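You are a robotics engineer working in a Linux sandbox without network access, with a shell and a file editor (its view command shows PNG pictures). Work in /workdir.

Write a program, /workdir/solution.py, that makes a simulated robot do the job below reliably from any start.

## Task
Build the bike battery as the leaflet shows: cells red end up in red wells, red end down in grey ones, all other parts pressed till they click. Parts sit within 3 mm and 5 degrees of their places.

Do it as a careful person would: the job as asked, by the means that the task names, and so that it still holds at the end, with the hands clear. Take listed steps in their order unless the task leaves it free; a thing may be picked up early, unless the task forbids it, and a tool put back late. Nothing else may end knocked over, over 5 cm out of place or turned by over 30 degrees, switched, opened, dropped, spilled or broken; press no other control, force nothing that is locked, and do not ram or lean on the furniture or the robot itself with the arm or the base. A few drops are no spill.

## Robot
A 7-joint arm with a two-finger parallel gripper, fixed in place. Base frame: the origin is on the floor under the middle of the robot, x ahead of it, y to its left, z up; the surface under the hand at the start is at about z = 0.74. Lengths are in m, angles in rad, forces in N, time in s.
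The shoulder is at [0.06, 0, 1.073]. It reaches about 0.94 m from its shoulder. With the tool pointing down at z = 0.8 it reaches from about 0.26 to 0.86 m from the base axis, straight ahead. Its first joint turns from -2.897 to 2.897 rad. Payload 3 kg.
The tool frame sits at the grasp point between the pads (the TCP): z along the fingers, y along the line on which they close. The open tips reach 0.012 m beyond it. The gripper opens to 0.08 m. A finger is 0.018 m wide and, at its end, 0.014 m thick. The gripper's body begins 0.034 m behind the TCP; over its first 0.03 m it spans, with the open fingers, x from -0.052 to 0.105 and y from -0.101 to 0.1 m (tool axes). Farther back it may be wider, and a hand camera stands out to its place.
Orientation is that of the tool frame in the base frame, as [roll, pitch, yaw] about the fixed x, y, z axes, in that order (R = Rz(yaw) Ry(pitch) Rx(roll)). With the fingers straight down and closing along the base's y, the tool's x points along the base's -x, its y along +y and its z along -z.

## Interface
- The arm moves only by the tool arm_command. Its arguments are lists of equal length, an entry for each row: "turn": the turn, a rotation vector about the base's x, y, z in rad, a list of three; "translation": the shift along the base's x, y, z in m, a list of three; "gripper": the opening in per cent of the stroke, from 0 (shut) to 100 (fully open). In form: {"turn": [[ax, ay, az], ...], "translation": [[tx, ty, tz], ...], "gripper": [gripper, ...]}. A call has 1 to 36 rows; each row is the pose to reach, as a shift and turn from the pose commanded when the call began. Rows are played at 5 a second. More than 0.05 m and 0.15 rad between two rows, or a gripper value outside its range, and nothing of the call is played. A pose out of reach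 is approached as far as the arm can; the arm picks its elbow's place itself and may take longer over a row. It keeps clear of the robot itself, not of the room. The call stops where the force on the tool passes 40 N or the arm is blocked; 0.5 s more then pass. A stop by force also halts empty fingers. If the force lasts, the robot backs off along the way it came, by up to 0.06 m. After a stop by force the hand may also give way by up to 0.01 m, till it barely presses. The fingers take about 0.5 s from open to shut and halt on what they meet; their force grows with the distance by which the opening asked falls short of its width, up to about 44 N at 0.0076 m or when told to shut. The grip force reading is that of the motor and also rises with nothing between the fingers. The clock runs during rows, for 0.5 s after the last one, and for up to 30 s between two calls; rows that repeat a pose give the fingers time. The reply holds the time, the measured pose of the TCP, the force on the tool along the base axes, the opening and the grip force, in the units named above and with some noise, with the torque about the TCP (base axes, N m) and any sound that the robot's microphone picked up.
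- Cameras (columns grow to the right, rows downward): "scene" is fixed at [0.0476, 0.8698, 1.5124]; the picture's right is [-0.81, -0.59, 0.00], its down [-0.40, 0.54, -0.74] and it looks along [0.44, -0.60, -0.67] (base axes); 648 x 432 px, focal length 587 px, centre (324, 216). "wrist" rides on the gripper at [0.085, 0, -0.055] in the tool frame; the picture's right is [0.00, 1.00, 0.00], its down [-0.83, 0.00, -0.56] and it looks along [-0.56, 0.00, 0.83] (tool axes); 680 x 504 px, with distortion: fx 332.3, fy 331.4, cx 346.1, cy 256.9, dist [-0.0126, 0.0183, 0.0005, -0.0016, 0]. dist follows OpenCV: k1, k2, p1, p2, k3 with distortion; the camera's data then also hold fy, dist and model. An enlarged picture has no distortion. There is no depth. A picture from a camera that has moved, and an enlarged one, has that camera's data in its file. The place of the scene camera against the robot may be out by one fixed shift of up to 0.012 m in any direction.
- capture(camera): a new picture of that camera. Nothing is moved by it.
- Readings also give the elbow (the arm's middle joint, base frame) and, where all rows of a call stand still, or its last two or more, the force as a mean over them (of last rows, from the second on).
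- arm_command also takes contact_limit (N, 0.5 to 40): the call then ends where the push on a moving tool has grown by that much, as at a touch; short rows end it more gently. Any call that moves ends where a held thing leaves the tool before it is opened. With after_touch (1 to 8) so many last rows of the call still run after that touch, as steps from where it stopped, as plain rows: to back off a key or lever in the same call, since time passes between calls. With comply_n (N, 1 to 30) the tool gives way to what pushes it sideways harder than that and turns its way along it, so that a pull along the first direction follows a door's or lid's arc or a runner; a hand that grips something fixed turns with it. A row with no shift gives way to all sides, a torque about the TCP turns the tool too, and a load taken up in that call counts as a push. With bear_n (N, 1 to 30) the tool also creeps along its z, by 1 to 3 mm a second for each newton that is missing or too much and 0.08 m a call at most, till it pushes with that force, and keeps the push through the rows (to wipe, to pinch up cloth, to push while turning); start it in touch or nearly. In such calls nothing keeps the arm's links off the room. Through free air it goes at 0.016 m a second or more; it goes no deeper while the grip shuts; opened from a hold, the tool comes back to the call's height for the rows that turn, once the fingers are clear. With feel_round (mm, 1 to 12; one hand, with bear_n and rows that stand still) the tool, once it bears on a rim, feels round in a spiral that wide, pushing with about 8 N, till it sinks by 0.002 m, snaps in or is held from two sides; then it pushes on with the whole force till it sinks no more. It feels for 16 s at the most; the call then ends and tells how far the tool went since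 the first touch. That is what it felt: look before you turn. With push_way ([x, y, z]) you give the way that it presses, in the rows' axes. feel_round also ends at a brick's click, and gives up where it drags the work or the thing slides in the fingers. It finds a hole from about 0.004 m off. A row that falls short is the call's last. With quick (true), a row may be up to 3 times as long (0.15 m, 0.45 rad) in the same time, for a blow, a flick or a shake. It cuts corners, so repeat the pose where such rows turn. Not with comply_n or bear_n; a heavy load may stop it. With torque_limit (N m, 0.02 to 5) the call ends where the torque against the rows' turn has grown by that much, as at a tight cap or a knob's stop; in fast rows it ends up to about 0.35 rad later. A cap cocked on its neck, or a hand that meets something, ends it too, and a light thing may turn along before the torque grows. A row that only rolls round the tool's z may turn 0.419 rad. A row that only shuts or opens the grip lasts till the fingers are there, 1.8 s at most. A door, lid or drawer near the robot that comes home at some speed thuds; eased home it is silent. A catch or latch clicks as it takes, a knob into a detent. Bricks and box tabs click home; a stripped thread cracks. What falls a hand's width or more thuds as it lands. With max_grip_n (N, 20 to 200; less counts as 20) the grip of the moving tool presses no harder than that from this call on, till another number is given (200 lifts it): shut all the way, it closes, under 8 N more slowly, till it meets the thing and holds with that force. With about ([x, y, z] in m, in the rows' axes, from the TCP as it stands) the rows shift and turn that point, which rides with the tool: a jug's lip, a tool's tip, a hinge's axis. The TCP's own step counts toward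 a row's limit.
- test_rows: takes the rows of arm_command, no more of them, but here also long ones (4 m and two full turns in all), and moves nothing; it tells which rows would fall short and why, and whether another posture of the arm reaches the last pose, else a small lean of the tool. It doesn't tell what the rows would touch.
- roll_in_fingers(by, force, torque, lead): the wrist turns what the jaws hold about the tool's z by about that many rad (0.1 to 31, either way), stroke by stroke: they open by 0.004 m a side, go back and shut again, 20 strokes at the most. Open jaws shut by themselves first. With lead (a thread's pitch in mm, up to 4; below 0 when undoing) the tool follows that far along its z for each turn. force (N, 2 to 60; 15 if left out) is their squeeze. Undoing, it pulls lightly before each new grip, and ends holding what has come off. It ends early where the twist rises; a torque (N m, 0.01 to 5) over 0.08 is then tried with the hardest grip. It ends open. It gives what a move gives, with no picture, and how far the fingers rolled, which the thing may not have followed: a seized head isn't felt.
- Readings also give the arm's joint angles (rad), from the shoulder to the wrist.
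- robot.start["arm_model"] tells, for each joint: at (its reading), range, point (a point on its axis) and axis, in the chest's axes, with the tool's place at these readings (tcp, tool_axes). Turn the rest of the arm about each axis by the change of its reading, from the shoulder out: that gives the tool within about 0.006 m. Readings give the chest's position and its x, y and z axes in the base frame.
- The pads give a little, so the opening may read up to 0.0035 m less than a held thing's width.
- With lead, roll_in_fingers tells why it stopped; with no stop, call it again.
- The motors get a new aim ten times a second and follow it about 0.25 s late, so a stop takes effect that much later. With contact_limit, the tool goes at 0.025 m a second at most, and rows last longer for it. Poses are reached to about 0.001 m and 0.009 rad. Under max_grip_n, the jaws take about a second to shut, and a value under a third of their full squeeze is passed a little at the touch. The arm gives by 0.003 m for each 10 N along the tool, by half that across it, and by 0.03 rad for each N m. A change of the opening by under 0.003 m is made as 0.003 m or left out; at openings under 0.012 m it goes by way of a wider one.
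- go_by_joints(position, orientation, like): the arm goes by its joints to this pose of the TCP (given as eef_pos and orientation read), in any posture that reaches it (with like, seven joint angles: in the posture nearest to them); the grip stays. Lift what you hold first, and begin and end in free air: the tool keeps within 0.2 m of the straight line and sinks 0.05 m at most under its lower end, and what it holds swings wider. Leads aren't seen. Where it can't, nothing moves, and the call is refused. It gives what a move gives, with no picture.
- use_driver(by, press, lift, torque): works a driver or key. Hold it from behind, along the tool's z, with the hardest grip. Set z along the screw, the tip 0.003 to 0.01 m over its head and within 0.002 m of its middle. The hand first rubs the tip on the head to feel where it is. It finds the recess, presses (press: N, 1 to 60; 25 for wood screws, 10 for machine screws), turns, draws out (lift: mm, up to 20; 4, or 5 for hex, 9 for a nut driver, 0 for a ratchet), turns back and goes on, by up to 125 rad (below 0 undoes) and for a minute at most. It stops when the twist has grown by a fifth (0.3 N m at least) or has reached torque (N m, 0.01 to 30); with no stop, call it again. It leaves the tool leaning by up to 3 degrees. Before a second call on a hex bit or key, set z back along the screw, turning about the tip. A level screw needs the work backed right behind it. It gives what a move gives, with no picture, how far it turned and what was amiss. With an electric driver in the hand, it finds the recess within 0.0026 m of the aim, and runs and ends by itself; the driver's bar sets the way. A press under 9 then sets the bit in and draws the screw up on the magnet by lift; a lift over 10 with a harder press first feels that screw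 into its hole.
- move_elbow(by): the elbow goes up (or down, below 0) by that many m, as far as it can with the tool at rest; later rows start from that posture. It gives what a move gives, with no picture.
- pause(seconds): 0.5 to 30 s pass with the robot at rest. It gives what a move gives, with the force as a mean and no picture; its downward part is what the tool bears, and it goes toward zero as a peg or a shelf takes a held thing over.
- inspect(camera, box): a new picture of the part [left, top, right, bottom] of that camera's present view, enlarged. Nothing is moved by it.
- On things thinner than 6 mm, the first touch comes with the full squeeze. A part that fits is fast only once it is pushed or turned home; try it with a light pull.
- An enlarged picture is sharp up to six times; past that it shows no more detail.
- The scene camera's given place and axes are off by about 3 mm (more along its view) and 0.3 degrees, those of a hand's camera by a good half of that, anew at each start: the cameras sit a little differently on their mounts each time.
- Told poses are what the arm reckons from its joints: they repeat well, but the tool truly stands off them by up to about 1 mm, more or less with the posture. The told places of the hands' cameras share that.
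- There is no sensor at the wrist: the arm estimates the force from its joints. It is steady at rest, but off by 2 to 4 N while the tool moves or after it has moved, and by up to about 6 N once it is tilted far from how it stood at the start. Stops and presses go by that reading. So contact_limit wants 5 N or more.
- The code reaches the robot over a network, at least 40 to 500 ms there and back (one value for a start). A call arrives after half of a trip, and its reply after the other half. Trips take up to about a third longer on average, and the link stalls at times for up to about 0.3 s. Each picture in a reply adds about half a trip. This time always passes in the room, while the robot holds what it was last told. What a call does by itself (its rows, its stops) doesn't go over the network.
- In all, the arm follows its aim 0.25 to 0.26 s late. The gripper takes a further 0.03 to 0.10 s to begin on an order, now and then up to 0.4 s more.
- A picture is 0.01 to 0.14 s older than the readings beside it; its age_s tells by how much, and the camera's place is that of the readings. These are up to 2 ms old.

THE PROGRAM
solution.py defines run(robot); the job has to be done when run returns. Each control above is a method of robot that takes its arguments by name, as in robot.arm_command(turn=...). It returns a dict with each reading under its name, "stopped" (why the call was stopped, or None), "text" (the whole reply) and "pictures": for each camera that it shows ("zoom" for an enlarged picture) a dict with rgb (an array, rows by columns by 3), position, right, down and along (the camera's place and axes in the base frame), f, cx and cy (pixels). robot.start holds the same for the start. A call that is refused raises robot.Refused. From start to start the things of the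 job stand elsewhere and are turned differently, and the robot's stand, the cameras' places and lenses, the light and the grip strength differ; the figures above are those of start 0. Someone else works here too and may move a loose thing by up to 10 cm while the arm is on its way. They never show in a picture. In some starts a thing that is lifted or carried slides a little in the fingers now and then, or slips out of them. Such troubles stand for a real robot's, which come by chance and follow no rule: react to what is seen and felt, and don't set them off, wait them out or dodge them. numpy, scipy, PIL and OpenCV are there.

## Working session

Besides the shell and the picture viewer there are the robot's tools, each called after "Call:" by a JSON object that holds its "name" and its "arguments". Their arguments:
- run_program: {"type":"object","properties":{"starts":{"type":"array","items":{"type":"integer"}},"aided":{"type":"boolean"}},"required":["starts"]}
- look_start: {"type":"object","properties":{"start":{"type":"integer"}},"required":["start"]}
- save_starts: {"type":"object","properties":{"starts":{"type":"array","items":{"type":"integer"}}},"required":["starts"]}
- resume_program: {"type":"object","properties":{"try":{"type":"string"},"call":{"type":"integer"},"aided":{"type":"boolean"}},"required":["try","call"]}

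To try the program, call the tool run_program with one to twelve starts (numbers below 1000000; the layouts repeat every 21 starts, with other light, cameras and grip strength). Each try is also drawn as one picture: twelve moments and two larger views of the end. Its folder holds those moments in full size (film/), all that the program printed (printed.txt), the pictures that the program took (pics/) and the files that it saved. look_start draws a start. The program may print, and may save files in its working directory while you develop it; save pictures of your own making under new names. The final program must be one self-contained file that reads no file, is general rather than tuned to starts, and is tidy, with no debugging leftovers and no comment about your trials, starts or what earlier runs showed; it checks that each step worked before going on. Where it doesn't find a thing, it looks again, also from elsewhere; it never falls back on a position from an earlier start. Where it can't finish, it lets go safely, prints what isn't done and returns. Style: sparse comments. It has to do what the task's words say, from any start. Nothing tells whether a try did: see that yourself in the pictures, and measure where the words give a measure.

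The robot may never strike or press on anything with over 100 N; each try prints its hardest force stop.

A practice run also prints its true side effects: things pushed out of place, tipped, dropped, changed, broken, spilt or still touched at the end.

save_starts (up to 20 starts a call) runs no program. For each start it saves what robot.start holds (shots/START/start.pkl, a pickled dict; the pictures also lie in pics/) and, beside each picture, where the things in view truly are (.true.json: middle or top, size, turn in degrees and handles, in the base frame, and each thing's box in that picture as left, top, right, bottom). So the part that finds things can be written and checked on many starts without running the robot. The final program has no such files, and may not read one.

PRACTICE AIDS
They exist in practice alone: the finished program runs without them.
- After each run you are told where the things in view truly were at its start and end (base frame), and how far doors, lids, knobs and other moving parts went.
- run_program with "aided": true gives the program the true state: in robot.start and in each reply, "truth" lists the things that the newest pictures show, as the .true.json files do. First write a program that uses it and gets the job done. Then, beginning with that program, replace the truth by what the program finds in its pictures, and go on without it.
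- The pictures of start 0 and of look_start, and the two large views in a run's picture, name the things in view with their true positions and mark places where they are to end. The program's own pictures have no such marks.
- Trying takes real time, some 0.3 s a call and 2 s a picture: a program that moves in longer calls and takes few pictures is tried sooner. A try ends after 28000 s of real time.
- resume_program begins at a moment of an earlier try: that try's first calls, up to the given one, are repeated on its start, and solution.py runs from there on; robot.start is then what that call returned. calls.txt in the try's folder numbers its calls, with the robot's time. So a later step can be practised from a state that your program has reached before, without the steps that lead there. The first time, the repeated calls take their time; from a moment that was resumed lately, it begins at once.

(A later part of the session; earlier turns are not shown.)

```bash
cd /workdir; cat src/03_body.py src/04_things.py src/05_arm.py
```

```text
# ---------------------------------------------------------------- the robot's body

class Boxes:
    """Turned boxes, each with the margin that it wants round it."""

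    def __init__(self, middle, axes, half, margin):
        self.middle, self.axes, self.half, self.margin = middle, axes, half, margin

    @staticmethod
    def spanning(*spans, margin=0.0):
        """From (x0, x1, y0, y1, z0, z1) in mm."""
        s = np.array(spans, float).reshape(-1, 3, 2) * MM
        return Boxes(s.mean(2), np.tile(np.eye(3), (len(s), 1, 1)), np.abs(s[..., 1] - s[..., 0]) / 2,
                     np.full(len(s), margin * MM))

    @staticmethod
    def join(many):
        many = list(many) or [Boxes.spanning()]
        return Boxes(*(np.concatenate([getattr(b, k) for b in many]) for k in ("middle", "axes", "half", "margin")))

    def some(self, which):
        return Boxes(self.middle[which], self.axes[which], self.half[which], self.margin[which])

    def at(self, poses):
        T = np.reshape(poses, (-1, 4, 4))
        middle = np.einsum("nij,kj->nki", T[:, :3, :3], self.middle) + T[:, None, :3, 3]
        return Boxes(middle.reshape(-1, 3), (T[:, None, :3, :3] @ self.axes).reshape(-1, 3, 3),
                     np.tile(self.half, (len(T), 1)), np.tile(self.margin, len(T)))

    def lowest(self):
        return self.middle[:, 2] - (np.abs(self.axes[:, 2]) * self.half).sum(1)

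    def highest(self):
        return self.middle[:, 2] + (np.abs(self.axes[:, 2]) * self.half).sum(1)

    def distance(self, points):
        local = np.einsum("nkj,kji->nki", points[:, None] - self.middle, self.axes)
        return np.linalg.norm(np.maximum(np.abs(local) - self.half, 0), axis=2)

    def gaps(self, other, enough=0.04):
        """For each box, a lower bound of its distance from the other boxes, less the margins."""
        result = np.full(len(self.middle), enough)
        margins = self.margin[:, None] + other.margin
        bound = other.distance(self.middle) - np.linalg.norm(self.half, axis=1)[:, None] - margins
        i, j = np.nonzero(bound < enough)
        if len(i):
            a, b = self.axes[i].swapaxes(1, 2), other.axes[j].swapaxes(1, 2)
            ways = np.concatenate([a, b, np.cross(a[:, :, None], b[:, None]).reshape(-1, 9, 3)], 1)
            length = np.linalg.norm(ways, axis=2)
            gap = (np.abs(ways @ (self.middle[i] - other.middle[j])[..., None])
                   - np.abs(ways @ self.axes[i]) @ self.half[i, :, None]
                   - np.abs(ways @ other.axes[j]) @ other.half[j, :, None])[..., 0]
            gap = np.where(length > 1e-3, gap / np.maximum(length, 1e-3), -1).max(1)
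            np.minimum.at(result, i, gap - margins[i, j])
        return result


STROKE = 0.08
MOUNT = frame(np.array([-0.827, 0, -0.562]), [-0.562, 0, 0.827], [0.085, 0, -0.055])
PALM = Boxes.join([
    Boxes.spanning((-22, 22, -102, 102, -65, -35), (-32, 32, -102, 102, -105, -65), (-53, -20, -15, 15, -85, -46),
                   (30, 80, -6, 6, -102, -70), margin=3),
    Boxes.spanning((-14, 14, -15, 15, -28, 1), margin=3).at(MOUNT @ shift(0, 0, 0.002)),
    Boxes.spanning((-47, 47, -47, 47, -160, -100), (-36, 36, -105, 105, -160, -105), margin=5)])
WRIST = Boxes.spanning((-140, 20, -50, 50, -85, 55), (-50, 52, -50, 50, -30, 30), margin=8)
FOREARM = Boxes.spanning((-55, 55, -60, 130, -200, 25), (-28, 28, -60, 130, 25, 55), (-60, 60, -60, 60, -420, -200), margin=10)


def finger_boxes(low, high=None):
    """The room that the fingers take at an opening, or between two openings."""
    a, b = low / 2 / MM, (low if high is None else high) / 2 / MM
    steps = ((7.5, 0, 15, -8, 12), (9.5, 0, 15, -8, 9.5), (10.5, 3, 21, -16, -8), (12, 8, 27, -36, -16))
    return Boxes.spanning(*[(-x, x, s * (a + y0), s * (b + y1), z0, z1) for s in (-1, 1) for x, y0, y1, z0, z1 in steps],
                          margin=0.5)


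def finger_solids(opening):
    w = opening / 2 / MM
    tip = [(x, y, z) for x in (-10, 10) for y in (-1.5, 16) for z in (-9, 11.5)]
    shank = [(x, y, z) for x in (-12, 12) for y, z in ((6, -8), (16, -8), (28, -24), (28, -40), (10, -40), (10, -24))]
    return [Solid((np.array(p) + (0, w, 0)) * (1, s, 1) * MM) for s in (-1, 1) for p in (tip, shank)]


def spins(axis, angles):
    i, j = (axis + 1) % 3, (axis + 2) % 3
    R = np.zeros(np.shape(angles) + (3, 3))
    R[..., axis, axis] = 1
    R[..., i, i] = R[..., j, j] = np.cos(angles)
    R[..., j, i] = np.sin(angles)
    R[..., i, j] = -R[..., j, i]
    return R


class Kinematics:
    """Forward and inverse kinematics of the arm, with its lengths taken from the robot's own model."""

    def __init__(self, start):
        model = start["arm_model"]
        self.low, self.high = np.array(model["range"]).T
        T, points = np.eye(4), []
        for at, point, axis in zip(model["at"], np.array(model["point"]), np.array(model["axis"])):
            points.append(apply(T, point))
            T = T @ shift(point) @ turn(-at * unit(axis)) @ shift(-point)
        flat = np.array([1, 0, 1])
        self.shoulder = points[0] + np.round(start["chest position"], 3)
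        self.upper = (points[3] - points[1]) * flat
        self.fore = (points[5] - points[3]) * flat
        self.hand = (apply(T, np.array(model["tcp"])) - points[5]) * flat

    def frames(self, q):
        """Poses of the forearm, the wrist and the tool."""
        q = np.reshape(q, (-1, 7))
        R3 = spins(2, q[:, 0]) @ spins(1, q[:, 1]) @ spins(2, q[:, 2])
        R4 = R3 @ spins(1, q[:, 3])
        R5 = R4 @ spins(2, q[:, 4])
        R6 = R5 @ spins(1, q[:, 5])
        wrist = self.shoulder + R3 @ self.upper + R4 @ self.fore
        out = np.tile(np.eye(4), (3, len(q), 1, 1))
        out[:, :, :3, :3] = R5, R6, R6 @ spins(2, q[:, 6])
        out[:, :, :3, 3] = wrist, wrist, wrist + R6 @ self.hand
        return out

    def postures(self, T, q7):
        """The postures for these angles of the last joint, each with the number of its angle."""
        R6 = T[..., :3, :3] @ spins(2, -q7)
        back = self.shoulder - T[..., :3, 3] + R6 @ self.hand
        a, b = np.linalg.norm(self.upper), np.linalg.norm(self.fore)
        bend = ((back * back).sum(1) - a * a - b * b) / (2 * a * b)
        straight = np.arctan2(*self.upper[[0, 2]]) - np.arctan2(*self.fore[[0, 2]])
        q4 = straight + np.arccos(np.clip(bend, -1, 1))
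        v4 = -(spins(1, -q4) @ self.upper + self.fore)
        v6 = np.einsum("nji,nj->ni", R6, back)
        ratio = v4[:, 2] / np.hypot(v6[:, 0], v6[:, 2])
        ok = (np.abs(bend) < 0.992) & (np.abs(ratio) < 1)
        R6, q4, q7, v4, v6, ratio = (np.concatenate([v[ok]] * 2) for v in (R6, q4, q7, v4, v6, ratio))
        q6 = np.repeat([1, -1], ok.sum()) * np.arccos(ratio) - np.arctan2(v6[:, 0], v6[:, 2])
        v5 = np.einsum("nij,nj->ni", spins(1, q6), v6)
        q5 = np.arctan2(v4[:, 1], v4[:, 0]) - np.arctan2(v5[:, 1], v5[:, 0])
        R3 = R6 @ spins(1, -q6) @ spins(2, -q5) @ spins(1, -q4)
        q = np.concatenate([np.stack([np.arctan2(s * R3[:, 1, 2], s * R3[:, 0, 2]), s * np.arccos(R3[:, 2, 2].clip(-1, 1)),
                                      np.arctan2(s * R3[:, 2, 1], -s * R3[:, 2, 0]), q4, q5, q6, q7], 1) for s in (1, -1)])
        centre = (self.low + self.high) / 2
        q = (q - centre + np.pi) % (2 * np.pi) + centre - np.pi
        fits = np.all((q > self.low + 0.07) & (q < self.high - 0.07), 1) & (np.abs(q[:, 2]) < 1.5)
        return q[fits], np.tile(np.flatnonzero(ok), 4)[fits]

    def strain(self, q):
        """How awkward postures are: elbow swung aside, joints near their stops, arm stretched."""
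        room = np.minimum(q - self.low, self.high - q)
        return (0.5 * q[..., 2] ** 2 + 0.05 * q[..., 4] ** 2 + (ramp(room, 0.4, 0.0) ** 2).sum(-1)
                + 1.5 * ramp(q[..., 3], 1.2, 0.5) ** 2)

    def solve(self, T, near=None):
        """The easiest posture for a pose, or the one nearest to a given posture. None if there is none."""
        def cost(q):
            return self.strain(q) if near is None else ((q - near) ** 2).sum(1) + 0.1 * self.strain(q)

        q = self.postures(T, np.arange(self.low[6], self.high[6], 0.04))[0]
        if not len(q):
            return None
        q = np.vstack([q, self.postures(T, q[cost(q).argmin(), 6] + np.linspace(-0.04, 0.04, 21))[0]])
        return q[cost(q).argmin()]

    def solve_all(self, poses):
        """Roughly the easiest posture for each pose; nan where there is none."""
        angles = np.arange(self.low[6], self.high[6], 0.08)
        best = np.full((len(poses), 7), np.nan)
        for first in range(0, len(poses), 500):
            some = poses[first:first + 500]
            q, number = self.postures(np.repeat(some, len(angles), 0), np.tile(angles, len(some)))
            order = np.argsort(self.strain(q))
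            found, place = np.unique(number[order] // len(angles), return_index=True)
            best[first + found] = q[order[place]]
        return best


# ---------------------------------------------------------------- the things (sizes in mm)

class Kind:
    """A sort of thing: its shape, and the ways in which it can lie as (turn in degrees, height of what it lies on)."""

    def __init__(self, name, solids, boxes, rests=(((0, 0, 0), 0),), round_=False, stable=1):
        self.name, self.solids, self.boxes, self.round = name, solids, boxes, round_
        self.points = np.vstack([s.points for s in solids])
        self.middle = (self.points.min(0) + self.points.max(0)) / 2
        self.radius = np.linalg.norm(self.points - self.middle, axis=1).max()
        self.grain = max(3 * MM, self.radius / 18)
        self.rests = [self.resting(turn(np.array(vector) * DEG), height * MM) for vector, height in rests]
        self.stable = self.rests[:stable]
        self.marks = {}
        chance = np.random.default_rng(0)
        for solid in solids:
            if solid.colour not in (None, "any"):
                points = solid.middle + 0.85 * (chance.uniform(solid.points.min(0), solid.points.max(0), (200, 3)) - solid.middle)
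                points = points[solid.depth(points) > 0][:30]
                self.marks[solid.colour] = np.vstack([self.marks.get(solid.colour, points[:0]), points])

    def resting(self, R, height=0.0):
        """The pose, turned by R, in which it lies at that height with its middle over the origin."""
        return shift(*-apply(R, self.middle)[:2], height - apply(R, self.points)[:, 2].min()) @ R


def cover_shell():
    points = block((71.9, 166.7, 100), (0, 0, 39.9), rounded=5.5).points
    points[:, 2] = np.maximum(points[:, 2], 0)
    return Solid(points, "dark")


# The case's axes: x across, y towards the charging socket, z up from the table.
FLOOR = 12
WELLS = [((2 * row - 1) * 19, (column - 2) * 26, (row + column) % 2 == 0) for column in range(5) for row in (1, 0)]
CASE = Kind("case",
            [drum([(24.06, 21), (24.06, 38)], [(x, y)], "red" if red else None) for x, y, red in WELLS]
            + [block((57, 17.5, 16), (0, -79, 20))],
            Boxes.spanning((-62, 62, -150, 126, 0, 4), (-50, 50, -138, 114, 0, 11), (-33, 33, -92, 68, 0, 19),
                           (-31, 31, -64, 64, 0, 38), (-29, 29, -88, -70, 0, 28), (-17, 17, -121, -109, 0, 28),
                           (-7, 7, 84, 98, 0, 24)))
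RIMS = [Solid(s.points) for s in CASE.solids] + [drum([(22.85, 37.95), (22.85, 38)], [(x, y)], "rim") for x, y, _ in WELLS]
CELL = Kind("cell",
            [drum([(18, -32.5), (18, 18)], colour="teal"), drum([(18.2, 18), (18.2, 31.2)], colour="red"),
             drum([(8, 31.2), (8, 32.5)])],
            Boxes.spanning((-9, 9, -5.5, 5.5, -32.5, 32.5), (-5.5, 5.5, -9, 9, -32.5, 32.5)),
            [((0, a, 0), h) for a, h in ((0, 0), (90, 0), (180, 0), (0, 4), (180, 4), (52, 0), (70, 0), (110, 0), (128, 0),
                                         (90, 12), (90, 24))], True, 3)
BRIDGE = Kind("bridge",
              [drum([(24.7, 0), (24.7, 6.2)], [(0, y)], "orange") for y in (-19, 19)]
              + [drum([(24.7, 6.2), (24.7, 9.3), (23.9, 9.7)], [(0, -19), (0, 19)], "orange"),
                 block((14.5, 11.9, 14), (0, 0, 16.5), "orange", 1.2)],
              Boxes.spanning((-12, 12, -26, 26, 0, 9.5), (-8, 8, -31, 31, 0, 9.5), (-7, 7, -6, 6, 9.5, 23.5)),
              [((0, 0, 0), 0), ((0, 90, 0), 0), ((180, 0, 0), 0), ((152, 0, 0), 0), ((0, 110, 0), 0), ((0, 0, 0), 12)], stable=2)
BOARD = Kind("control board",
             [block((1.5, 50, 42), (0, 0, 34.9), "board"), block((10, 50, 14), (0, 0, 7), "board")]
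             + [block((4.25, 47.9, 18.9), (x, 0, 45.4), "any", 0.4) for x in (-2.87, 2.87)],
             Boxes.spanning((-5, 5, -25, 25, 0, 56)), [((0, 0, 0), 0), ((0, 90, 0), 0)], stable=2)
FUSE = Kind("fuse",
            [block((9, 29.2, 21), (0, 0, 10.5), "yellow", 1.2)] + [block((1, 8, 12.5), (0, y, -6.25), "metal") for y in (-8, 8)],
            Boxes.spanning((-4.5, 4.5, -14.6, 14.6, 0, 21), (-0.5, 0.5, -12, 12, -12.5, 0)),
            [((0, 90, 0), 0), ((90, 0, 0), 0), ((0, 180, 0), 0), ((0, 0, 0), 8), ((0, 90, 0), 12)])
CAP = Kind("socket cap", [drum([(19.9, 0), (19.9, 16.3), (17.5, 17.6)], colour="blue")],
           Boxes.spanning((-10, 10, -6, 6, 0, 17.6), (-6, 6, -10, 10, 0, 17.6)),
           [((0, 0, 0), 0), ((0, 90, 0), 0), ((180, 0, 0), 0), ((0, 0, 0), 12)], True, 2)
COVER = Kind("cover",
             [cover_shell(), block((11.5, 70, 20), (0, 0, 96), "dark", 2), block((0.4, 109.9, 34), (-36.1, 0, 47.4), "white")],
             Boxes.spanning((-36, 36, -83.5, 83.5, 0, 90), (-6, 6, -35, 35, 90, 106)),
             [((0, 0, 0), 0), ((0, 90, 0), 0), ((0, -90, 0), 0)], stable=2)
TRAY = Kind("tray", [block((84, 232, 24), (0, 0, 12), "white")], Boxes.spanning((-42, 42, -116, 116, 0, 24), margin=0.5))
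STAND = Kind("board stand", [block((107, 70, 8), (0, 0, 4), "wood")],
             Boxes.spanning((-53.5, 53.5, -35, 35, 0, 8), (19.5, 43.5, -32, 32, 8, 22), (-43.5, -19.5, -32, 32, 8, 22)))
LEAFLET = Kind("leaflet", [block((2, 420, 306), (1, 0, 153), "paper")], Boxes.spanning((0, 150, -210, 210, -60, 306), margin=6),
               [((0, 27.3, 0), 1)])
FURNITURE = (LEAFLET, TRAY, STAND)
SOCKETS = {(CELL, TRAY): 4, (BOARD, STAND): 8, (FUSE, STAND): 8}


class Place:
    """Where a part belongs, and how far it goes straight down to get there."""

    def __init__(self, name, kind, T, lift, entry):
        self.name, self.kind, self.T, self.lift, self.entry = name, kind, T, lift * MM, entry * MM
        self.thing = None


def places(case):
    """The leaflet's steps, each with its places."""
    def at(x, y, z, R=turn(Z * np.pi / 2)):
        return case @ shift(np.array([x, y, z]) * MM) @ R

    return [[Place("a cell, red end up", CELL, at(x, y, FLOOR + 32.5), 70, 26) for x, y, red in WELLS if red],
            [Place("a cell, red end down", CELL, at(x, y, FLOOR + 32.5, turn(X * np.pi)), 70, 26) for x, y, red in WELLS if not red],
            [Place("a bridge", BRIDGE, at(0, y, 70.5), 25, 7) for x, y, _ in WELLS if x > 0],
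            [Place("the control board", BOARD, at(0, -79, FLOOR), 30, 16)],
            [Place("the fuse", FUSE, at(0, -115, 28), 25, 12.5)],
            [Place("the socket cap", CAP, at(0, 91, FLOOR), 25, 12)],
            [Place("the cover", COVER, at(0, -12, FLOOR, np.eye(4)), 92, 82)]]


class Thing:
    def __init__(self, kind, T):
        self.kind, self.T = kind, T
        self.placed = False
        self.level = False

    def boxes(self):
        return self.kind.boxes.at(self.T)

    def middle(self):
        return apply(self.T, self.kind.middle)


# ---------------------------------------------------------------- moving and looking

class Arm:
    """The robot's controls, in terms of poses."""

    def __init__(self, robot):
        self.robot = robot
        self.kin = Kinematics(robot.start)
        self.correction = np.eye(4)
        self.skews, self.learning = [], True
        self.clicks = 0
        self.gains = None
        self.lens = View(robot.start["pictures"]["wrist"])
        self.read(robot.start)
        self.aim = self.T
        self.opening = STROKE

    def read(self, reply):
        self.reply = reply
        self.T = pose(Rotation.from_euler("xyz", reply["orientation"]).as_matrix(), reply["eef_pos"])
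        self.q = np.array(reply["joint angles"])
        self.width = reply["gripper_width"]
        self.force = np.array(reply.get("mean force", reply["wrist_force"]))
        self.stopped = reply["stopped"]
        self.clicks += "click" in reply["text"]

    def rows(self, poses):
        return dict(translation=[(T[:3, 3] - self.aim[:3, 3]).tolist() for T in poses],
                    turn=[turn_of(T @ inv(self.aim)).tolist() for T in poses],
                    gripper=[float(np.clip(100 * self.opening / STROKE, 0, 100))] * len(poses))

    def play(self, poses, loaded=False, **options):
        """Runs through the poses. False if the arm was stopped or fell short."""
        while poses:
            count = 1
            while count < min(36, len(poses)) and apart(self.aim, poses[count])[1] < 2.6:
                count += 1
            chunk, poses = poses[:count], poses[count:]
            self.read(self.robot.arm_command(**self.rows(chunk), **options))
            off, turned = apart(self.T, chunk[-1])
            if self.stopped or not loaded and (off > 3 * MM or turned > 2 * DEG):
                self.aim = self.T
                return False
            self.aim = chunk[-1]
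        return True

    def straight(self, T, step=0.03, hold=0, **options):
        far, turned = apart(self.aim, T)
        count = int(max(1, np.ceil(far / step), np.ceil(turned / 0.12)))
        return self.play([between(self.aim, T, (i + 1) / count) for i in range(count)] + [T] * hold, **options)

    def settle(self, T):
        """Takes out what the arm falls short of a pose by."""
        for _ in range(3):
            far, turned = apart(self.T, T)
            if far < 0.25 * MM and turned < 0.2 * DEG:
                break
            self.aim = self.T
            self.play([T])
        self.aim = self.T

    def along(self, path, step=0.04):
        """Follows a densely sampled path, easing in and out."""
        cost = np.cumsum([0] + [max(far / step, turned / 0.13) for far, turned in map(apart, path, path[1:])])
        count = int(np.ceil(cost[-1])) + 2
        pace = np.minimum(np.minimum(np.arange(count), np.arange(count)[::-1]) + 1, 2)
        marks = np.interp(np.cumsum(pace) / pace.sum() * cost[-1], cost, np.arange(len(path)))
        first = np.minimum(marks.astype(int), len(path) - 2)
        return self.play([between(path[i], path[i + 1], m - i) for i, m in zip(first, marks)])

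    def by_joints(self, T, q):
        try:
            self.read(self.robot.go_by_joints(position=T[:3, 3].tolist(), like=q.tolist(),
                                              orientation=Rotation.from_matrix(T[:3, :3]).as_euler("xyz").tolist()))
        except self.robot.Refused:
            return False
        far, turned = apart(self.T, T)
        there = far < 3 * MM and turned < 2 * DEG
        self.aim = T if there else self.T
        return there and not self.stopped

    def set_opening(self, opening, rows=2):
        self.opening = opening
        return self.play([self.aim] * rows, loaded=True)

    def view(self, picture):
        """The camera's given pose differs from the tool's reading by a fixed skew, which is taken out."""
        if self.gains is None:
            self.gains = balance(picture["rgb"])
        view = View(picture, self.gains)
        if self.learning:
            seat = self.T @ MOUNT
            self.skews.append(np.r_[seat[:3, 3] - view.given[:3, 3], turn_of(seat @ inv(view.given))])
        view.width = self.width
        return self.corrected(view)

    def corrected(self, view):
        view.told = nudged(view.given, np.mean(self.skews, 0))
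        view.T, view.hand = view.told @ self.correction, view.told @ inv(MOUNT)
        view.hidden = [(finger_solids(view.width), view.hand)]
        return view

    def capture(self):
        return self.view(self.robot.capture(camera="wrist")["pictures"]["wrist"])

    def camera(self, T):
        """The view that the wrist camera would have with the tool at T, without its picture."""
        view = copy.copy(self.lens)
        view.T = T @ MOUNT @ self.correction
        view.hidden = [(finger_solids(self.width), T)]
        return view

    def zoom(self, points, border=0.015):
        """An enlarged picture of the given points and a border round them."""
        camera = self.camera(self.T)
        pixels = camera.project(points)
        low, high = pixels.min(0), pixels.max(0)
        room = high - low + 2 * border * camera.f[0] / max(camera.depth(points).mean(), 0.05)
        half = np.clip((room / camera.size).max(), 0.2, 1) * camera.size / 2
        middle = np.clip((low + high) / 2, half, camera.size - half)
        box = np.clip(np.r_[middle - half, middle + half].round(), 0, np.tile(camera.size, 2))
        return self.view(self.robot.inspect(camera="wrist", box=[int(b) for b in box])["pictures"]["zoom"])
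```

```bash
cd /workdir; cat src/06_world.py src/07_find.py
```

```text
class Room:
    """What stands on the table, and ways for the arm between it."""

    def __init__(self, arm):
        self.arm, self.kin = arm, arm.kin
        self.table = 0.74
        self.things = []
        self.walls = []
        self.held = None
        self.in_hand = np.eye(4)

    def set_top(self, corners):
        """Takes the table's outline, and spreads points over it."""
        self.edges = ConvexHull(corners[:, :2]).equations
        low, high = corners.min(0), corners.max(0)
        grid = np.array(list(itertools.product(np.arange(low[0], high[0], 0.025), np.arange(low[1], high[1], 0.025), [self.table])))
        self.surface = grid[(self.inland(grid) > 0.02) & (np.linalg.norm(grid - self.kin.shoulder, axis=1) < 0.85)]

    def inland(self, points):
        """How far points lie from the table's edge."""
        return -(points[..., :2] @ self.edges[:, :2].T + self.edges[:, 2]).max(-1)

    def obstacles(self, but=()):
        return Boxes.join([t.boxes() for t in self.things if t is not self.held and t not in but] + self.walls)

    def gaps(self, boxes, poses, obstacles, table=True):
        """The free room round the boxes at each of the poses."""
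        placed = boxes.at(poses)
        gaps = placed.gaps(obstacles)
        if table:
            gaps = np.minimum(gaps, placed.lowest() - placed.margin - self.table)
        return gaps.reshape(-1, len(boxes.middle)).min(1)

    def arm_gaps(self, q, obstacles, fingers):
        forearm, wrist, tool = self.kin.frames(q)
        gaps = np.minimum(self.gaps(FOREARM, forearm, obstacles), self.gaps(WRIST, wrist, obstacles))
        return gaps if fingers is None else np.minimum(gaps, self.gaps(Boxes.join([PALM, fingers]), tool, obstacles))

    def load(self):
        """The fingers and what they hold."""
        arm = self.arm
        if self.held is None:
            return finger_boxes(min(arm.width, arm.opening), max(arm.width, arm.opening))
        return Boxes.join([finger_boxes(arm.width), self.held.kind.boxes.at(self.in_hand)])

    def raised(self, q, up, back):
        T = self.kin.frames(q)[2, 0]
        inward = unit((self.kin.shoulder - T[:3, 3]) * (1, 1, 0))
        return q if up == back == 0 else self.kin.solve(shift(up * Z + back * inward) @ T, q)

    def headroom(self, tool):
        """How far the hand and its load are above the height of any loose thing."""
        tops = [t.boxes().highest().max() for t in self.things if t.kind in GRIPS and not t.placed and t is not self.held]
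        return Boxes.join([PALM, self.load()]).at(tool).lowest().min() - max(tops + [self.table + 0.06]) - 0.018

    def route(self, goal):
        """Postures to pass on the way to a goal posture: the lowest way that keeps well clear of everything."""
        start, obstacles, load = self.arm.q, self.obstacles(), self.load()
        heights = [self.headroom(T) for T in self.kin.frames([start, goal])[2]]
        ends = np.clip(self.arm_gaps([start, goal], obstacles, load), -1, 0.025) - 0.002
        best, best_gap = None, -1
        for level, back in ((0, 0), (0.025, 0), (0.05, 0), (0.05, 0.04), (0.1, 0), (0.1, 0.06), (0.18, 0.06), (0.1, 0.14), (0.25, 0.14)):
            stops = [self.raised(q, max(0, level - z), back) for q, z in zip((start, goal), heights)]
            if stops[0] is None or stops[1] is None:
                continue
            stops = [start] + stops + [goal]
            path = self.through(stops, 0.04)
            places = self.kin.frames(path)[2, :, :3, 3]
            wanted = np.min([np.full(len(path), 0.023)]
                            + [e + 0.15 * np.linalg.norm(places - places[k], axis=1) for e, k in zip(ends, (0, -1))], 0)
            gap = (self.arm_gaps(path, obstacles, load) - wanted).min()
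            if gap >= 0:
                return stops
            if gap > best_gap:
                best, best_gap = stops, gap
        return best if best_gap > -0.012 else None

    @staticmethod
    def through(stops, step):
        legs = [np.linspace(a, b, int(np.abs(b - a).max() / step) + 2)[1:] for a, b in zip(stops, stops[1:])]
        return np.vstack([stops[0]] + legs)

    def travel(self, T, q=None):
        arm = self.arm
        q = self.kin.solve(T) if q is None else q
        for attempt in range(3):
            stops = None if q is None else self.route(q)
            if stops is None:
                raise Trouble("no clear way to a pose")
            path = list(self.kin.frames(self.through(stops, 0.02))[2])
            path[0] = arm.aim
            if attempt == 0:
                there = arm.along(path)
            else:
                there = all(arm.by_joints(self.kin.frames(s)[2, 0], s) for s in stops[1:])
            if arm.stopped:
                raise Trouble(f"the arm was stopped on its way ({arm.stopped})")
            if there:
                swing = np.abs(arm.q - q)[3:].max()
                if swing < 0.25 or arm.by_joints(T, q):
                    return
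        raise Trouble("the arm did not reach a pose")

    def viewpoint(self, eye, target, down):
        """A tool pose and posture from which the camera looks from near the eye at the target."""
        obstacles, load = self.obstacles(), self.load()
        inward = unit((self.kin.shoulder - eye) * (1, 1, 0))
        for back in np.arange(0, 0.4, 0.04):
            found = []
            for roll in np.arange(-180, 180, 15) * DEG:
                at = eye + back * inward * (1 if np.hypot(*eye[:2]) > 0.45 else -1)
                T = frame(down, target - at, at) @ turn(Z * roll) @ inv(MOUNT)
                q = self.kin.solve(T)
                if q is not None and T[2, 2] < -0.4 and self.arm_gaps(q, obstacles, load)[0] > 0.025:
                    found.append((self.kin.strain(q) + 0.5 * roll ** 2, T, q))
            found = [f for f in found if f[0] < 2]
            if found:
                return min(found, key=lambda f: f[0])[1:]
        raise Trouble("no place to look from")


# ---------------------------------------------------------------- finding things

FLAT = (0.02, 0.02, 0, 0, 0, 0.3)
LOOSE = (0.02, 0.02, 0.01, 0.2, 0.2, 0.3)


class Hull:
    """A grid over the table that tells how well each place shows a colour in the views that see it."""
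    STEP = 3 * MM

    def __init__(self, views, origin, low, high, least=2):
        self.views, self.origin = views, origin @ shift(low)
        self.shape = (np.ceil((np.array(high) - low) / self.STEP).astype(int) + 1)[::-1]
        self.least = least
        self.look_past(())
        self.top = cv2.erode(self.table(), np.ones((7, 7), np.uint8))

    def look_past(self, others):
        self.seen = [self.spread(view, view.free(others)) for view in self.views]
        count = np.sum(self.seen, 0, dtype=np.float32)
        self.share = np.where(count >= self.least, 1 / (255 * np.maximum(count, 1)), 0).astype(np.float32)
        self.volumes = {}

    def spread(self, view, image):
        P = view.K @ (inv(view.T) @ self.origin)[:3] * (self.STEP, self.STEP, self.STEP, 1)
        layers = np.array([cv2.warpPerspective(image, np.c_[P[:, :2], P[:, 2] * k + P[:, 3]], self.shape[:0:-1].tolist(),
                                               flags=cv2.INTER_LINEAR | cv2.WARP_INVERSE_MAP) for k in range(self.shape[0])])
        return layers * (np.add.outer(P[2, 1] * np.arange(self.shape[1]), P[2, 0] * np.arange(self.shape[2])) + P[2, 3] > 0.05)

    def of(self, colour):
        if colour not in self.volumes:
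            total = np.zeros(self.shape, np.uint16)
            for view, seen in zip(self.views, self.seen):
                total += self.spread(view, view.score(colour)) * seen
            self.volumes[colour] = total * self.share
        return self.volumes[colour]

    def mean(self, colour, places, points):
        """The mean score of the points, set down at each of the places (x, y in grid steps)."""
        steps = np.round(points / self.STEP).astype(int)
        steps = steps[steps[:, 2] < self.shape[0]]
        x, y = (np.clip(places[:, k, None] + steps[:, k], 0, self.shape[2 - k] - 1) for k in (0, 1))
        return self.of(colour)[np.maximum(steps[:, 2], 0), y, x].mean(1)

    def table(self):
        """The table top as a mask, with all that stands on it."""
        bare = cv2.morphologyEx((self.of("table")[0] > 0.6).astype(np.uint8), cv2.MORPH_OPEN, np.ones((9, 9), np.uint8))
        outlines = cv2.findContours(bare, cv2.RETR_EXTERNAL, cv2.CHAIN_APPROX_SIMPLE)[0]
        large = [o for o in outlines if cv2.contourArea(o) * self.STEP ** 2 > 0.02]
        return cv2.fillConvexPoly(0 * bare, cv2.convexHull(np.vstack(large)), 1) if large else 0 * bare + 1

    def search(self, kind, limit):
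        """Likely poses of a kind of thing, the best first, with their scores."""
        grain = kind.grain
        stride = int(round(grain / self.STEP))
        main = next(iter(kind.marks))
        found = [np.zeros((0, 5))]
        for number, rest in enumerate(kind.rests):
            corners = apply(rest, kind.points)
            low, high = (int(max(z, 0) / self.STEP + 0.5) for z in (corners[:, 2].min(), corners[:, 2].max()))
            top = cv2.dilate(self.of(main)[low:high + 1].max(0), np.ones((2 * stride + 1,) * 2, np.uint8)) * self.top
            places = np.argwhere(top[::stride, ::stride] > 0.45)[:, ::-1] * stride
            inner, outer = rim(corners, grain)
            count = 1 if kind.round and abs(rest[2, 2]) > 0.99 else int(2 * np.pi * kind.radius / (1.6 * grain)) + 1
            for yaw in np.arange(count) * 2 * np.pi / count:
                R = turn(Z * yaw)
                score = 0.4 * self.mean(main, places, apply(R, inner)) - 0.6 * self.mean(main, places, apply(R, outer))
                good = score > 0
                at, score = places[good], score[good]
                for colour in set(kind.marks) - set(PLAIN):
                    score += (0.6 if colour == main else 0.4) * self.mean(colour, at, apply(R @ rest, kind.marks[colour]))
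                found.append(np.c_[score, at, 0 * score + yaw, 0 * score + number][score > limit])
        found = np.vstack(found)
        found = found[np.argsort(-found[:, 0])]
        while len(found):
            score, x, y, yaw, number = found[0]
            yield score, self.origin @ shift(x * self.STEP, y * self.STEP, 0) @ turn(Z * yaw) @ kind.rests[int(number)]
            close = np.hypot(found[:, 1] - x, found[:, 2] - y) * self.STEP < 0.45 * kind.radius
            found = found[~(close & (found[:, 4] == number) & (np.cos(found[:, 3] - yaw) > 0.5))]


def rim(corners, grain):
    """Points just inside and just outside a thing's outline as seen from above."""
    ring = corners[cv2.convexHull((corners[:, :2] / MM).astype(np.float32), returnPoints=False)[:, 0]]
    ring[:, 2] = [corners[np.linalg.norm(corners[:, :2] - p[:2], axis=1) < MM, 2].mean() for p in ring]
    ring = np.vstack([ring, ring[0]])
    ends = np.r_[0, np.cumsum(np.linalg.norm(np.diff(ring[:, :2], axis=0), axis=1))]
    at = (np.arange(28) + 0.5) / 28 * ends[-1]
    points = np.stack([np.interp(at, ends, c) for c in ring.T], 1)
    side = np.diff(ring, axis=0)[np.searchsorted(ends, at) - 1]
    out = np.c_[side[:, 1], -side[:, 0], 0 * at] / np.linalg.norm(side[:, :2], axis=1)[:, None]
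    return points - out * grain * 0.8, points + out * grain * 1.6


def likeness(views, kind, T, others=()):
    """How well the views show a thing's colours where it is taken to be; nan if none of them sees it."""
    scores = []
    for view in views:
        for colour, marks in kind.marks.items():
            points = apply(T, marks)
            pixels = view.project(points)
            seen = view.inside(pixels, 1) & ~covered(view, points, others)
            eye = apply(inv(T), view.T[:3, 3])
            entries = np.array([solid.cuts(eye, marks, 0) for solid in kind.solids])
            seen &= np.array([solid.colour == colour for solid in kind.solids])[entries.argmin(0)]
            if not seen.any():
                continue
            shown = view.at(pixels[seen])
            if colour == "metal":
                ring = apply(T, kind.middle) + 1.4 * kind.radius * np.array([heading(a) for a in np.arange(0, 6.2, 0.2)])
                ground = np.median(view.at(view.project(ring)), 0)
                contrast = np.abs(shown - ground).max(1) + np.abs(np.ptp(shown - ground, axis=1))
                scores += list(ramp(contrast / ground.max(), 0.1, 0.3))
            else:
                scores += list(colour_score(shown, colour))
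    return np.mean(scores) if len(scores) >= 8 else np.nan


def shapes(things, near, but=None):
    """The things round a place that may hide it."""
    return [(t.kind.solids, t.T) for t in things if t is not but and np.linalg.norm(t.middle() - near) < t.kind.radius + 0.15]


def judged(views, kind, T, others):
    """A pose fitted to the views, with how well it agrees with them."""
    reaches = np.geomspace(2 * kind.grain, 2 * MM, 5)
    T, share = fit(views, kind.solids, T, FLAT, reaches, others)
    merit = share * np.nan_to_num(likeness(views, kind, T, others))
    if kind in FURNITURE:
        return merit, T
    leaning, share = fit(views, kind.solids, T, LOOSE, reaches[[1, 2, 3, 4, 4]], others)
    return max((merit, T), (0.8 * share * np.nan_to_num(likeness(views, kind, leaning, others)), leaning), key=lambda r: r[0])


def quarter_turns(kind, T):
    """The thing lying flat with its body in the same place, facing each of the four ways."""
    body, rest = kind.solids[0].middle, kind.rests[0 if kind is FUSE else int(abs(T[2, 2]) < 0.7) * (1 if T[2, 0] < 0 else 2)]
    yaw = np.arctan2(-T[0, 1], T[1, 1]) if abs(T[2, 1]) < 0.7 else np.arctan2(-T[0, 0], T[1, 0])
    turned = [pose((turn(Z * (yaw + a * DEG)) @ rest)[:3, :3]) for a in (0, 90, 180, 270)]
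    return [shift(apply(T, body)) @ R @ shift(-body) for R in turned]


def levelled(thing, table, things):
    """Sets a thing square on what it stands on, if it is nearly so."""
    up = thing.T[2, :3]
    axis = thing.T[:3, np.abs(up).argmax()] * np.sign(up[np.abs(up).argmax()])
    if thing.kind.round and abs(up[2]) < 0.5:
        axis = unit(Z - thing.T[:3, 2] * up[2])
    middle, floor = thing.middle(), table
    for other in things:
        if abs(up[2]) > 0.9 and (thing.kind, other.kind) in SOCKETS and other.boxes().distance(middle[None] * (1, 1, 0) + table * Z).min() < MM:
            floor += SOCKETS[thing.kind, other.kind] * MM
    T = shift(middle) @ turn(np.cross(axis, Z)) @ shift(-middle) @ thing.T
    drop = apply(T, thing.kind.points)[:, 2].min() - floor
    thing.level = axis[2] > np.cos(8 * DEG) and abs(drop) < (8 if floor > table else 5) * MM
    if thing.level:
        thing.T = shift(0, 0, -drop) @ T
    return thing


def locate(hull, kind, count, known):
    """Up to so many things of a kind, apart from the known things."""
    guesses = list(itertools.islice(hull.search(kind, 0.3), 40 * count + 20))
    for stand in (t for t in known if kind is BOARD and t.kind is STAND):
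        seats = [stand.T @ shift(x * MM, 0, 8 * MM) for x in (-31.5, 31.5)]
        guesses.insert(0, (9, max(seats, key=lambda T: np.nan_to_num(likeness(hull.views, kind, T)))))
    things = []
    for _ in range(count + 5):
        obstacles = Boxes.join(t.boxes() for t in known + things if (kind, t.kind) not in SOCKETS)
        guesses = [g for g in guesses if kind.boxes.at(g[1]).gaps(obstacles).min() > -0.004 - kind.grain]
        if not guesses or len(things) == count:
            break
        top, middle = guesses[0][0], apply(guesses[0][1], kind.middle)
        near = [np.linalg.norm(apply(T, kind.middle) - middle) < 0.5 * kind.radius for _, T in guesses]
        rivals = [T for (score, T), n in zip(guesses, near) if n and score > top - 0.16][:8]
        guesses = [g for g, n in zip(guesses, near) if not n]
        others = shapes(known + things, middle)
        merit, T = max((judged(hull.views, kind, T, others) for T in rivals), key=lambda r: r[0])
        if kind in (COVER, FUSE):
            merit, T = max([(merit, T)] + [judged(hull.views, kind, t, others) for t in quarter_turns(kind, T)], key=lambda r: r[0])
        if merit > (0.1 if top == 9 else 0.2):
            things.append(Thing(kind, T))
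        LOG.append((kind.name, top, len(rivals), merit, T))
    return things


LOG = []


def find_case(view, table):
    """The case, by the chequer of its red wells."""
    centre = view.on_level([view.c], table)[0]
    hull = Hull([view], shift(centre), (-0.5, -0.5, 0.033), (0.5, 0.5, 0.033), 1)
    red = cv2.blur(hull.of("red")[0], (7, 7))
    best = []
    for yaw in np.arange(0, 360, 6) * DEG:
        R = turn(Z * yaw)
        at = [np.roll(red, -np.round(apply(R, np.array([x, y, 0]) * MM)[:2] / hull.STEP).astype(int), (1, 0)) for x, y, _ in WELLS]
        reds = np.array([a for a, w in zip(at, WELLS) if w[2]])
        score = reds.min(0) + reds.mean(0) - 2 * np.mean([a for a, w in zip(at, WELLS) if not w[2]], 0)
        j, i = np.unravel_index(score.argmax(), score.shape)
        best.append((score[j, i], hull.origin @ shift(i * hull.STEP, j * hull.STEP, -0.033) @ R))
    score, T = max(best, key=lambda b: b[0])
    if score < 0.4:
        return None
    T, share = fit([view], CASE.solids, T, (0.02, 0.02, 0, 0, 0, 0.2), np.array([7, 5, 3, 3, 2]) * MM)
    return T if share > 0.35 else None


def calibrate(views, T):
    """Fits the camera's seat on the hand and the case's pose together."""
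    correction, total = np.eye(4), np.zeros(12)
    slack = np.array([0.02, 0.02, 0.02, 0, 0, 0.1] + [0.003] * 3 + [0.005] * 3)
    share = 0
    for solids, reach in [(CASE.solids, r * MM) for r in (7, 5, 4, 3)] + [(RIMS, r * MM) for r in (3, 2.5, 2, 2)]:
        seen = [(v, m) for v in views for m in [measure(v, solids, T, (), reach)] if m]

        def misses(x):
            moved, seat = nudged(T, x[:6]), nudged(correction, x[6:])
            return np.concatenate([((v.project(apply(moved, m[0]), v.told @ seat) * m[1]).sum(1) - m[2]) * m[4] for v, m in seen])

        weights = np.concatenate([m[3] for _, m in seen])
        x, left = solve(misses, weights, slack, total, reach / 3)
        T, correction, total = nudged(T, x[:6]), nudged(correction, x[6:]), total + x
        for view in views:
            view.T = view.told @ correction
        share = np.mean((weights > 0.2) & (np.abs(left) < 0.8 * MM))
    return T, correction, share
```

```bash
cd /workdir; cat src/08_plan.py
```

```text
# ---------------------------------------------------------------- planning grips

class Grip:
    """The tool's pose in a thing's axes. `fits` tells whether the thing can be put in its place with it."""

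    def __init__(self, T, width, cost=0.0, fits=True):
        self.T, self.width, self.cost, self.fits = T, width, cost, fits


def grips_at(point, back, close, lean, width, cost, fits=True, aside=0.0):
    """Both ways round of a grip whose hand leans from `back` about the closing line; the point is in mm."""
    side = np.cross(close, back) * np.sign(lean)
    z = -(back * np.cos(lean * DEG) + side * abs(np.sin(lean * DEG)))
    return [Grip(frame(s * close, z, (point + aside * side) * MM), width * MM, cost, fits) for s in (1, -1)]


def tip_reach(lean):
    """How far, in mm, the fingertips reach beyond the TCP in a direction that far from their own."""
    s, c = abs(np.sin(lean * DEG)), abs(np.cos(lean * DEG))
    return max(7.5 * s + 12 * c, 9.5 * (s + c))


def rough_grips(point, closings):
    """Grips from all round, good for laying a thing down elsewhere."""
    return [g for close, width in closings for angle in np.arange(0, 360, 22.5) * DEG for away in (1, 6, 9.5, 12)
            for back in [apply(turn(close * angle), np.roll(close, 1))]
            for g in grips_at(point + away * back, back, close, 0, width, 2 + away / 20, False)]


def make_grips():
    leans = np.arange(-90, 91, 15)
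    slight = leans[np.abs(leans) <= 45]
    cell = [g for end in (Z, -Z) for lean in (0, 10, 20, 30, 38, 45, 60, 75, 90) for depth, aside in ((7, 0), (14, 0), (12, 6.5), (22, 6.5), (32, 6.5))
            if lean >= 45 or not aside
            for g in grips_at(end * (32.5 - depth), end, Y, lean, 18, lean / 60 + aside / 20 + abs(depth - 12) / 50, True, aside)]
    cell += [g for lean in (-30, -15, 0, 15, 30) for g in grips_at(X * 6.5, X, Z, lean, 65, 2, False)]
    bridge = [g for lean in slight for close, width, cost in ((Y, 12, 0), (X, 14.5, 0.6))
              for g in grips_at(Z * (10.8 + tip_reach(lean)), Z, close, lean, width, cost + abs(lean) / 30, True,
                                5 * abs(np.sin(lean * DEG)))]
    bridge += rough_grips(Z * 5, ((X, 24.7), (Y, 62.7))) + rough_grips(Z * 11.7, ((Z, 23.4),))
    board = [g for lean in slight for height in (48, 54) for g in grips_at(Z * height, Z, Y, lean, 50, abs(lean) / 30 + height / 30)]
    board += [g for lean in (45, 60, 75) for s in (1, -1) for g in grips_at(Z * 45, Z, Y, s * lean, 50, 4, True, 10.4)]
    board += [g for lean in slight for g in grips_at(Z * 48, Z, X, lean, 10, 3 + abs(lean) / 30)]
    fuse = [g for lean in leans for height in (11, 15) for aside in (0, 10.8) if abs(lean) >= 45 or not aside
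            for g in grips_at(Z * height, Z, Y, lean, 29.2, abs(lean) / 90 + aside / 20, True, aside)]
    fuse += rough_grips(Z * 10.5, ((X, 9), (Y, 29.2))) + rough_grips(Z * 4.25, ((Z, 33.5),))
    cap = [g for lean in np.r_[0:30:7.5, 30:61:15] for extra in (1.5, 4)
           for g in grips_at(Z * (extra + tip_reach(lean)), Z, Y, lean, 19.9, lean / 40 + extra / 10, True, 4 * np.sin(lean * DEG))]
    cap += rough_grips(Z * 8.8, ((Y, 19.9), (Z, 17.6)))
    cover = [g for lean in (-15, 0, 15) for g in grips_at(Z * (91.3 + tip_reach(lean)), Z, X, lean, 11.5, abs(lean) / 15)]
    cover += [g for lean in leans for aside in (0, 4, 7)
              for g in grips_at(Z * (91.3 + tip_reach(lean)), Z, Y, lean, 70, 1 + aside / 10, False, aside)]
    cover += [g for end in (-1, 1) for lean in (-55, -45, -30, 30, 45, 55) for aside in (-8, 0, 8)
              for g in grips_at(np.array([0, end * 82, 4]), -Z, Y, lean, 3, 2, False, aside)]
    found = {CELL: cell, BRIDGE: bridge, BOARD: board, FUSE: fuse, CAP: cap, COVER: cover}
    body = {COVER: Boxes.spanning((-36, -33, -83, 83, 0, 90), (33, 36, -83, 83, 0, 90), (-36, 36, -83, 83, 87, 90))}
    return {kind: [g for g in grips if PALM.at(g.T).gaps(kind.boxes).min() > 0
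                   and (kind not in body or finger_boxes(g.width, g.width + 0.016).at(g.T).gaps(body[kind]).min() > 0)]
            for kind, grips in found.items()}


GRIPS = make_grips()
DRAGS = [g for along in (-45, 0, 45) for angle in np.arange(0, 360, 30) * DEG for lean in (0, 20, 40)
         for close in [np.array([0, np.cos(angle), np.sin(angle)])] for up in (X, -X)
         for g in grips_at(up * (37 + tip_reach(lean)) + Y * along + Z * 45, up, close, lean, 34, lean / 40 + abs(along) / 30, False)]
ASKEW = {BRIDGE: (12, 24), FUSE: (12,)}
SIDES = ((0.008, 0.0), (0.005, 0.1), (0.003, 0.4), (0.0017, 1.0))
BACK = 0.045
HOP = 3


def twins(kind, T):
    """The poses in which a thing looks the same as in T."""
    if kind.round:
        if abs(T[2, 2]) < 0.97:
            T = frame(np.cross(Z, T[:3, 2]), T[:3, 2], T[:3, 3])
        return np.array([T @ turn(Z * a * DEG) for a in range(0, 360, 15)])
    return np.array([T] if kind is COVER else [T, T @ turn(Z * np.pi)])


def costs(holds):
    return np.array([h.cost for h in holds])


def tightness(gaps, ample):
    return np.where(gaps > 0, ramp(gaps, ample, 0) ** 2, np.inf)


class Hold:
    """A grip on a thing at a pose, with the arm's posture and the opening that there is room for."""

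    def __init__(self, cost, grip=None, T=None, q=None, opening=None):
        self.cost, self.grip, self.T, self.q, self.opening = cost, grip, T, q, opening
        self.home = False

    @property
    def tool(self):
        return self.T @ self.grip.T


class Planner:
    def __init__(self, room):
        self.room, self.kin = room, room.kin

    def holds(self, poses, grips, but=(), lift=0.05, sides=SIDES):
        """For each grip the best hold on a thing that is at one of the poses."""
        room, best = self.room, [Hold(np.inf)] * len(grips)
        obstacles = room.obstacles(but)
        obstacles = obstacles.some(obstacles.distance(poses[:, :3, 3]).min(0) < 0.45)
        tools = (poses[:, None] @ np.array([g.T for g in grips])).reshape(-1, 4, 4)
        width = np.tile([g.width for g in grips], len(poses))
        cost = np.where(tools[:, 2, 2] < 0.05, 0.6 * (1 + tools[:, 2, 2]), np.inf)
        opening = np.zeros(len(tools))
        cost[np.isfinite(cost)] += tightness(room.gaps(PALM, tools[np.isfinite(cost)], obstacles), 0.012)
        for w in np.unique(width):
            left = np.flatnonzero(np.isfinite(cost) & (width == w))
            left = left[room.gaps(finger_boxes(w), tools[left], Boxes.spanning()) > 0]
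            extra = np.full(len(tools), np.inf)
            for side, price in sides:
                wide = min(w + 2 * side, STROKE)
                left = left[extra[left] > price]
                gaps = [room.gaps(finger_boxes(w, wide), tools[left] @ shift(0, 0, -k), obstacles, False) for k in (0, 0.02)]
                offer = price + tightness(np.min(gaps, 0), 0.003)
                better = offer < extra[left]
                extra[left[better]], opening[left[better]] = offer[better], wide
            cost[width == w] += extra[width == w]
        left = np.flatnonzero(np.isfinite(cost))
        q = np.full((len(tools), 7), np.nan)
        q[left] = self.kin.solve_all(tools[left])
        left = left[np.isfinite(q[left, 0])]
        cost[left] += self.kin.strain(q[left]) + tightness(room.arm_gaps(q[left], obstacles, None), 0.02)
        left = left[np.isfinite(cost[left])]
        for moved in (tools[left] @ shift(0, 0, -BACK), shift(0, 0, lift / 2) @ tools[left], shift(0, 0, lift) @ tools[left]):
            cost[left] += np.where(room.gaps(PALM, moved, obstacles) > 0, 0, np.inf)
        for k in sorted(left, key=lambda k: cost[k]):
            number = k % len(grips)
            if np.isfinite(cost[k]) and best[number].grip is None:
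                beside = [self.kin.solve(T, q[k]) for T in (tools[k] @ shift(0, 0, -BACK), shift(0, 0, lift) @ tools[k])]
                if all(b is not None and np.abs(b - q[k]).max() < 0.7 for b in beside):
                    best[number] = Hold(cost[k], grips[number], poses[k // len(grips)], q[k], opening[k])
        return best

    def picks(self, thing, but=()):
        """Holds on a thing where it is. A small thing may be taken askew: the fingers turn it as they close."""
        kind, grips = thing.kind, GRIPS[thing.kind]
        best = self.holds(twins(kind, thing.T), grips, [thing, *but])
        for angle in ASKEW.get(kind, ()) if thing.level else ():
            turned = [shift(thing.middle()) @ turn(Z * a * DEG) @ shift(-thing.middle()) @ thing.T for a in (angle, -angle)]
            others = self.holds(np.vstack([twins(kind, T) for T in turned]), grips, [thing, *but], sides=SIDES[:1])
            for hold in (h for h in others if h.grip):
                hold.cost += 1 + angle / 12 if hold.grip.width < 0.04 else np.inf
            best = [min(pair, key=lambda h: h.cost) for pair in zip(best, others)]
        return best

    def homes(self, thing, place, grips, but=()):
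        holds = self.holds(twins(thing.kind, place.T), grips, [thing, *but], place.lift)
        for hold in holds:
            hold.home = True
        return [h if g.fits else Hold(np.inf) for h, g in zip(holds, grips)]

    def spots(self, thing, rest, count):
        """Poses on free parts of the table in easy reach; the flat fuse may also lie on the empty tray."""
        room, kind = self.room, thing.kind
        poses = np.array([shift(p) for p in room.surface]) @ rest
        footprint = kind.boxes.at(poses)
        free = footprint.gaps(room.obstacles([thing]), 0.11).reshape(len(poses), -1).min(1)
        inside = room.inland(room.surface[:, None] + apply(rest, kind.points[::7]) * (1, 1, 0)).min(1)
        reach = np.linalg.norm((room.surface - self.kin.shoulder)[:, :2], axis=1)
        merit = (free + 2 * np.minimum(inside, 0.05) - 0.6 * np.maximum(np.abs(reach - 0.55) - 0.09, 0)
                 - 0.03 * np.linalg.norm(room.surface - thing.middle(), axis=1))
        merit[(free < 0.012) | (inside < 0.015)] = -np.inf
        found = []
        while len(found) < count and np.isfinite(merit.max()):
            found.append(poses[merit.argmax()])
            merit[np.linalg.norm(room.surface - room.surface[merit.argmax()], axis=1) < 0.15] = -np.inf
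        if kind is FUSE:
            found += [shift(apply(t.T, np.array([0, y, 0.024]))) @ rest for t in room.things if t.kind is TRAY for y in (-0.07, 0.07)]
        return found

    def rests(self, thing, grips):
        """The holds at each of the ways in which the thing can be laid down."""
        kind = thing.kind
        return [self.holds(twins(kind, T), grips, [thing]) for rest in kind.stable
                for yaw in ([0] if kind.round and abs(rest[2, 2]) > 0.99 else range(0, 360, 30))
                for T in self.spots(thing, turn(Z * yaw * DEG) @ rest, 2)]

    def move(self, thing, place, here=None, park=False):
        """The next move towards a place: its cost, a hold on the thing where it is and one where it goes."""
        grips = GRIPS[thing.kind]
        price = np.array([g.cost for g in grips])
        here = here or self.picks(thing)
        best = np.inf, None, None
        if not np.isfinite(costs(here).min()):
            return best
        there = self.homes(thing, place, grips)
        home = costs(there) + price
        if not park:
            k = (costs(here) + home).argmin()
            best = costs(here)[k] + home[k], here[k], there[k]
        rests = self.rests(thing, grips) if best[0] > 2 * HOP and (park or np.isfinite(home.min())) else []
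        if rests:
            stop = np.array([costs(r) for r in rests])
            left = np.minimum((stop + home).min(1), 20 if park else np.inf)
            for _ in range(2):
                left = np.minimum(left, (stop + price + (stop + left[:, None]).min(0)).min(1) + HOP)
            total = costs(here) + price + stop + left[:, None] + HOP
            r, k = np.unravel_index(total.argmin(), total.shape)
            if total[r, k] < best[0]:
                best = total[r, k], here[k], rests[r][k]
        return best

    def blockers(self, thing, place):
        """The fewest loose things that must go before a thing can be taken and put in its place."""
        def possible(gone):
            return np.isfinite(costs(self.picks(thing, gone)).min() + costs(self.homes(thing, place, GRIPS[thing.kind], gone)).min())

        def distance(other):
            return other.boxes().distance(np.array([thing.middle(), place.T[:3, 3]])).min()

        gone = sorted((t for t in self.room.things if t.kind in GRIPS and not t.placed and t is not thing and distance(t) < 0.3),
                      key=distance, reverse=True)
        if not possible(gone):
            return []
        for other in list(gone):
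            if possible([t for t in gone if t is not other]):
                gone.remove(other)
        return gone

    def drag(self, thing):
        """Holds at both ends of a short slide over the table that brings the lying cover to where it can be taken."""
        room, middle = self.room, thing.middle()
        grips = [g for g in DRAGS if (thing.T @ g.T)[2, 2] < 0]
        here = self.holds(thing.T[None], grips, [thing], sides=SIDES[-1:])
        obstacles = room.obstacles([thing])
        least = min(thing.boxes().gaps(obstacles).min(), 0.006) - 0.001
        slides = [(far + 0.05 * abs(angle), shift(middle + far * heading(way)) @ turn(Z * angle) @ shift(-middle) @ thing.T)
                  for far in (0.02, 0.04, 0.07, 0.1, 0.14) for way in np.arange(0, 360, 30) * DEG
                  for angle in np.array([0, -20, 20, -40, 40]) * DEG]
        best = np.inf, None, None
        for length, T in sorted(slides, key=lambda s: s[0]):
            path = [between(thing.T, T, k) for k in np.linspace(0.2, 1, 5)]
            if 30 * length > best[0] or thing.kind.boxes.at(path).gaps(obstacles).min() < least:
                continue
            ease = np.sort(costs(self.holds(T[None], GRIPS[thing.kind], [thing])) + [g.cost for g in GRIPS[thing.kind]])[1]
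            if 30 * length + ease < best[0] and room.inland(apply(T, thing.kind.points)).min() > 0.01:
                there = self.holds(T[None], grips, [thing], sides=SIDES[-1:])
                total = costs(here) + costs(there) + [g.cost for g in grips] + 30 * length + ease
                if total.min() < best[0]:
                    best = total.min(), here[total.argmin()], there[total.argmin()]
        return best
```

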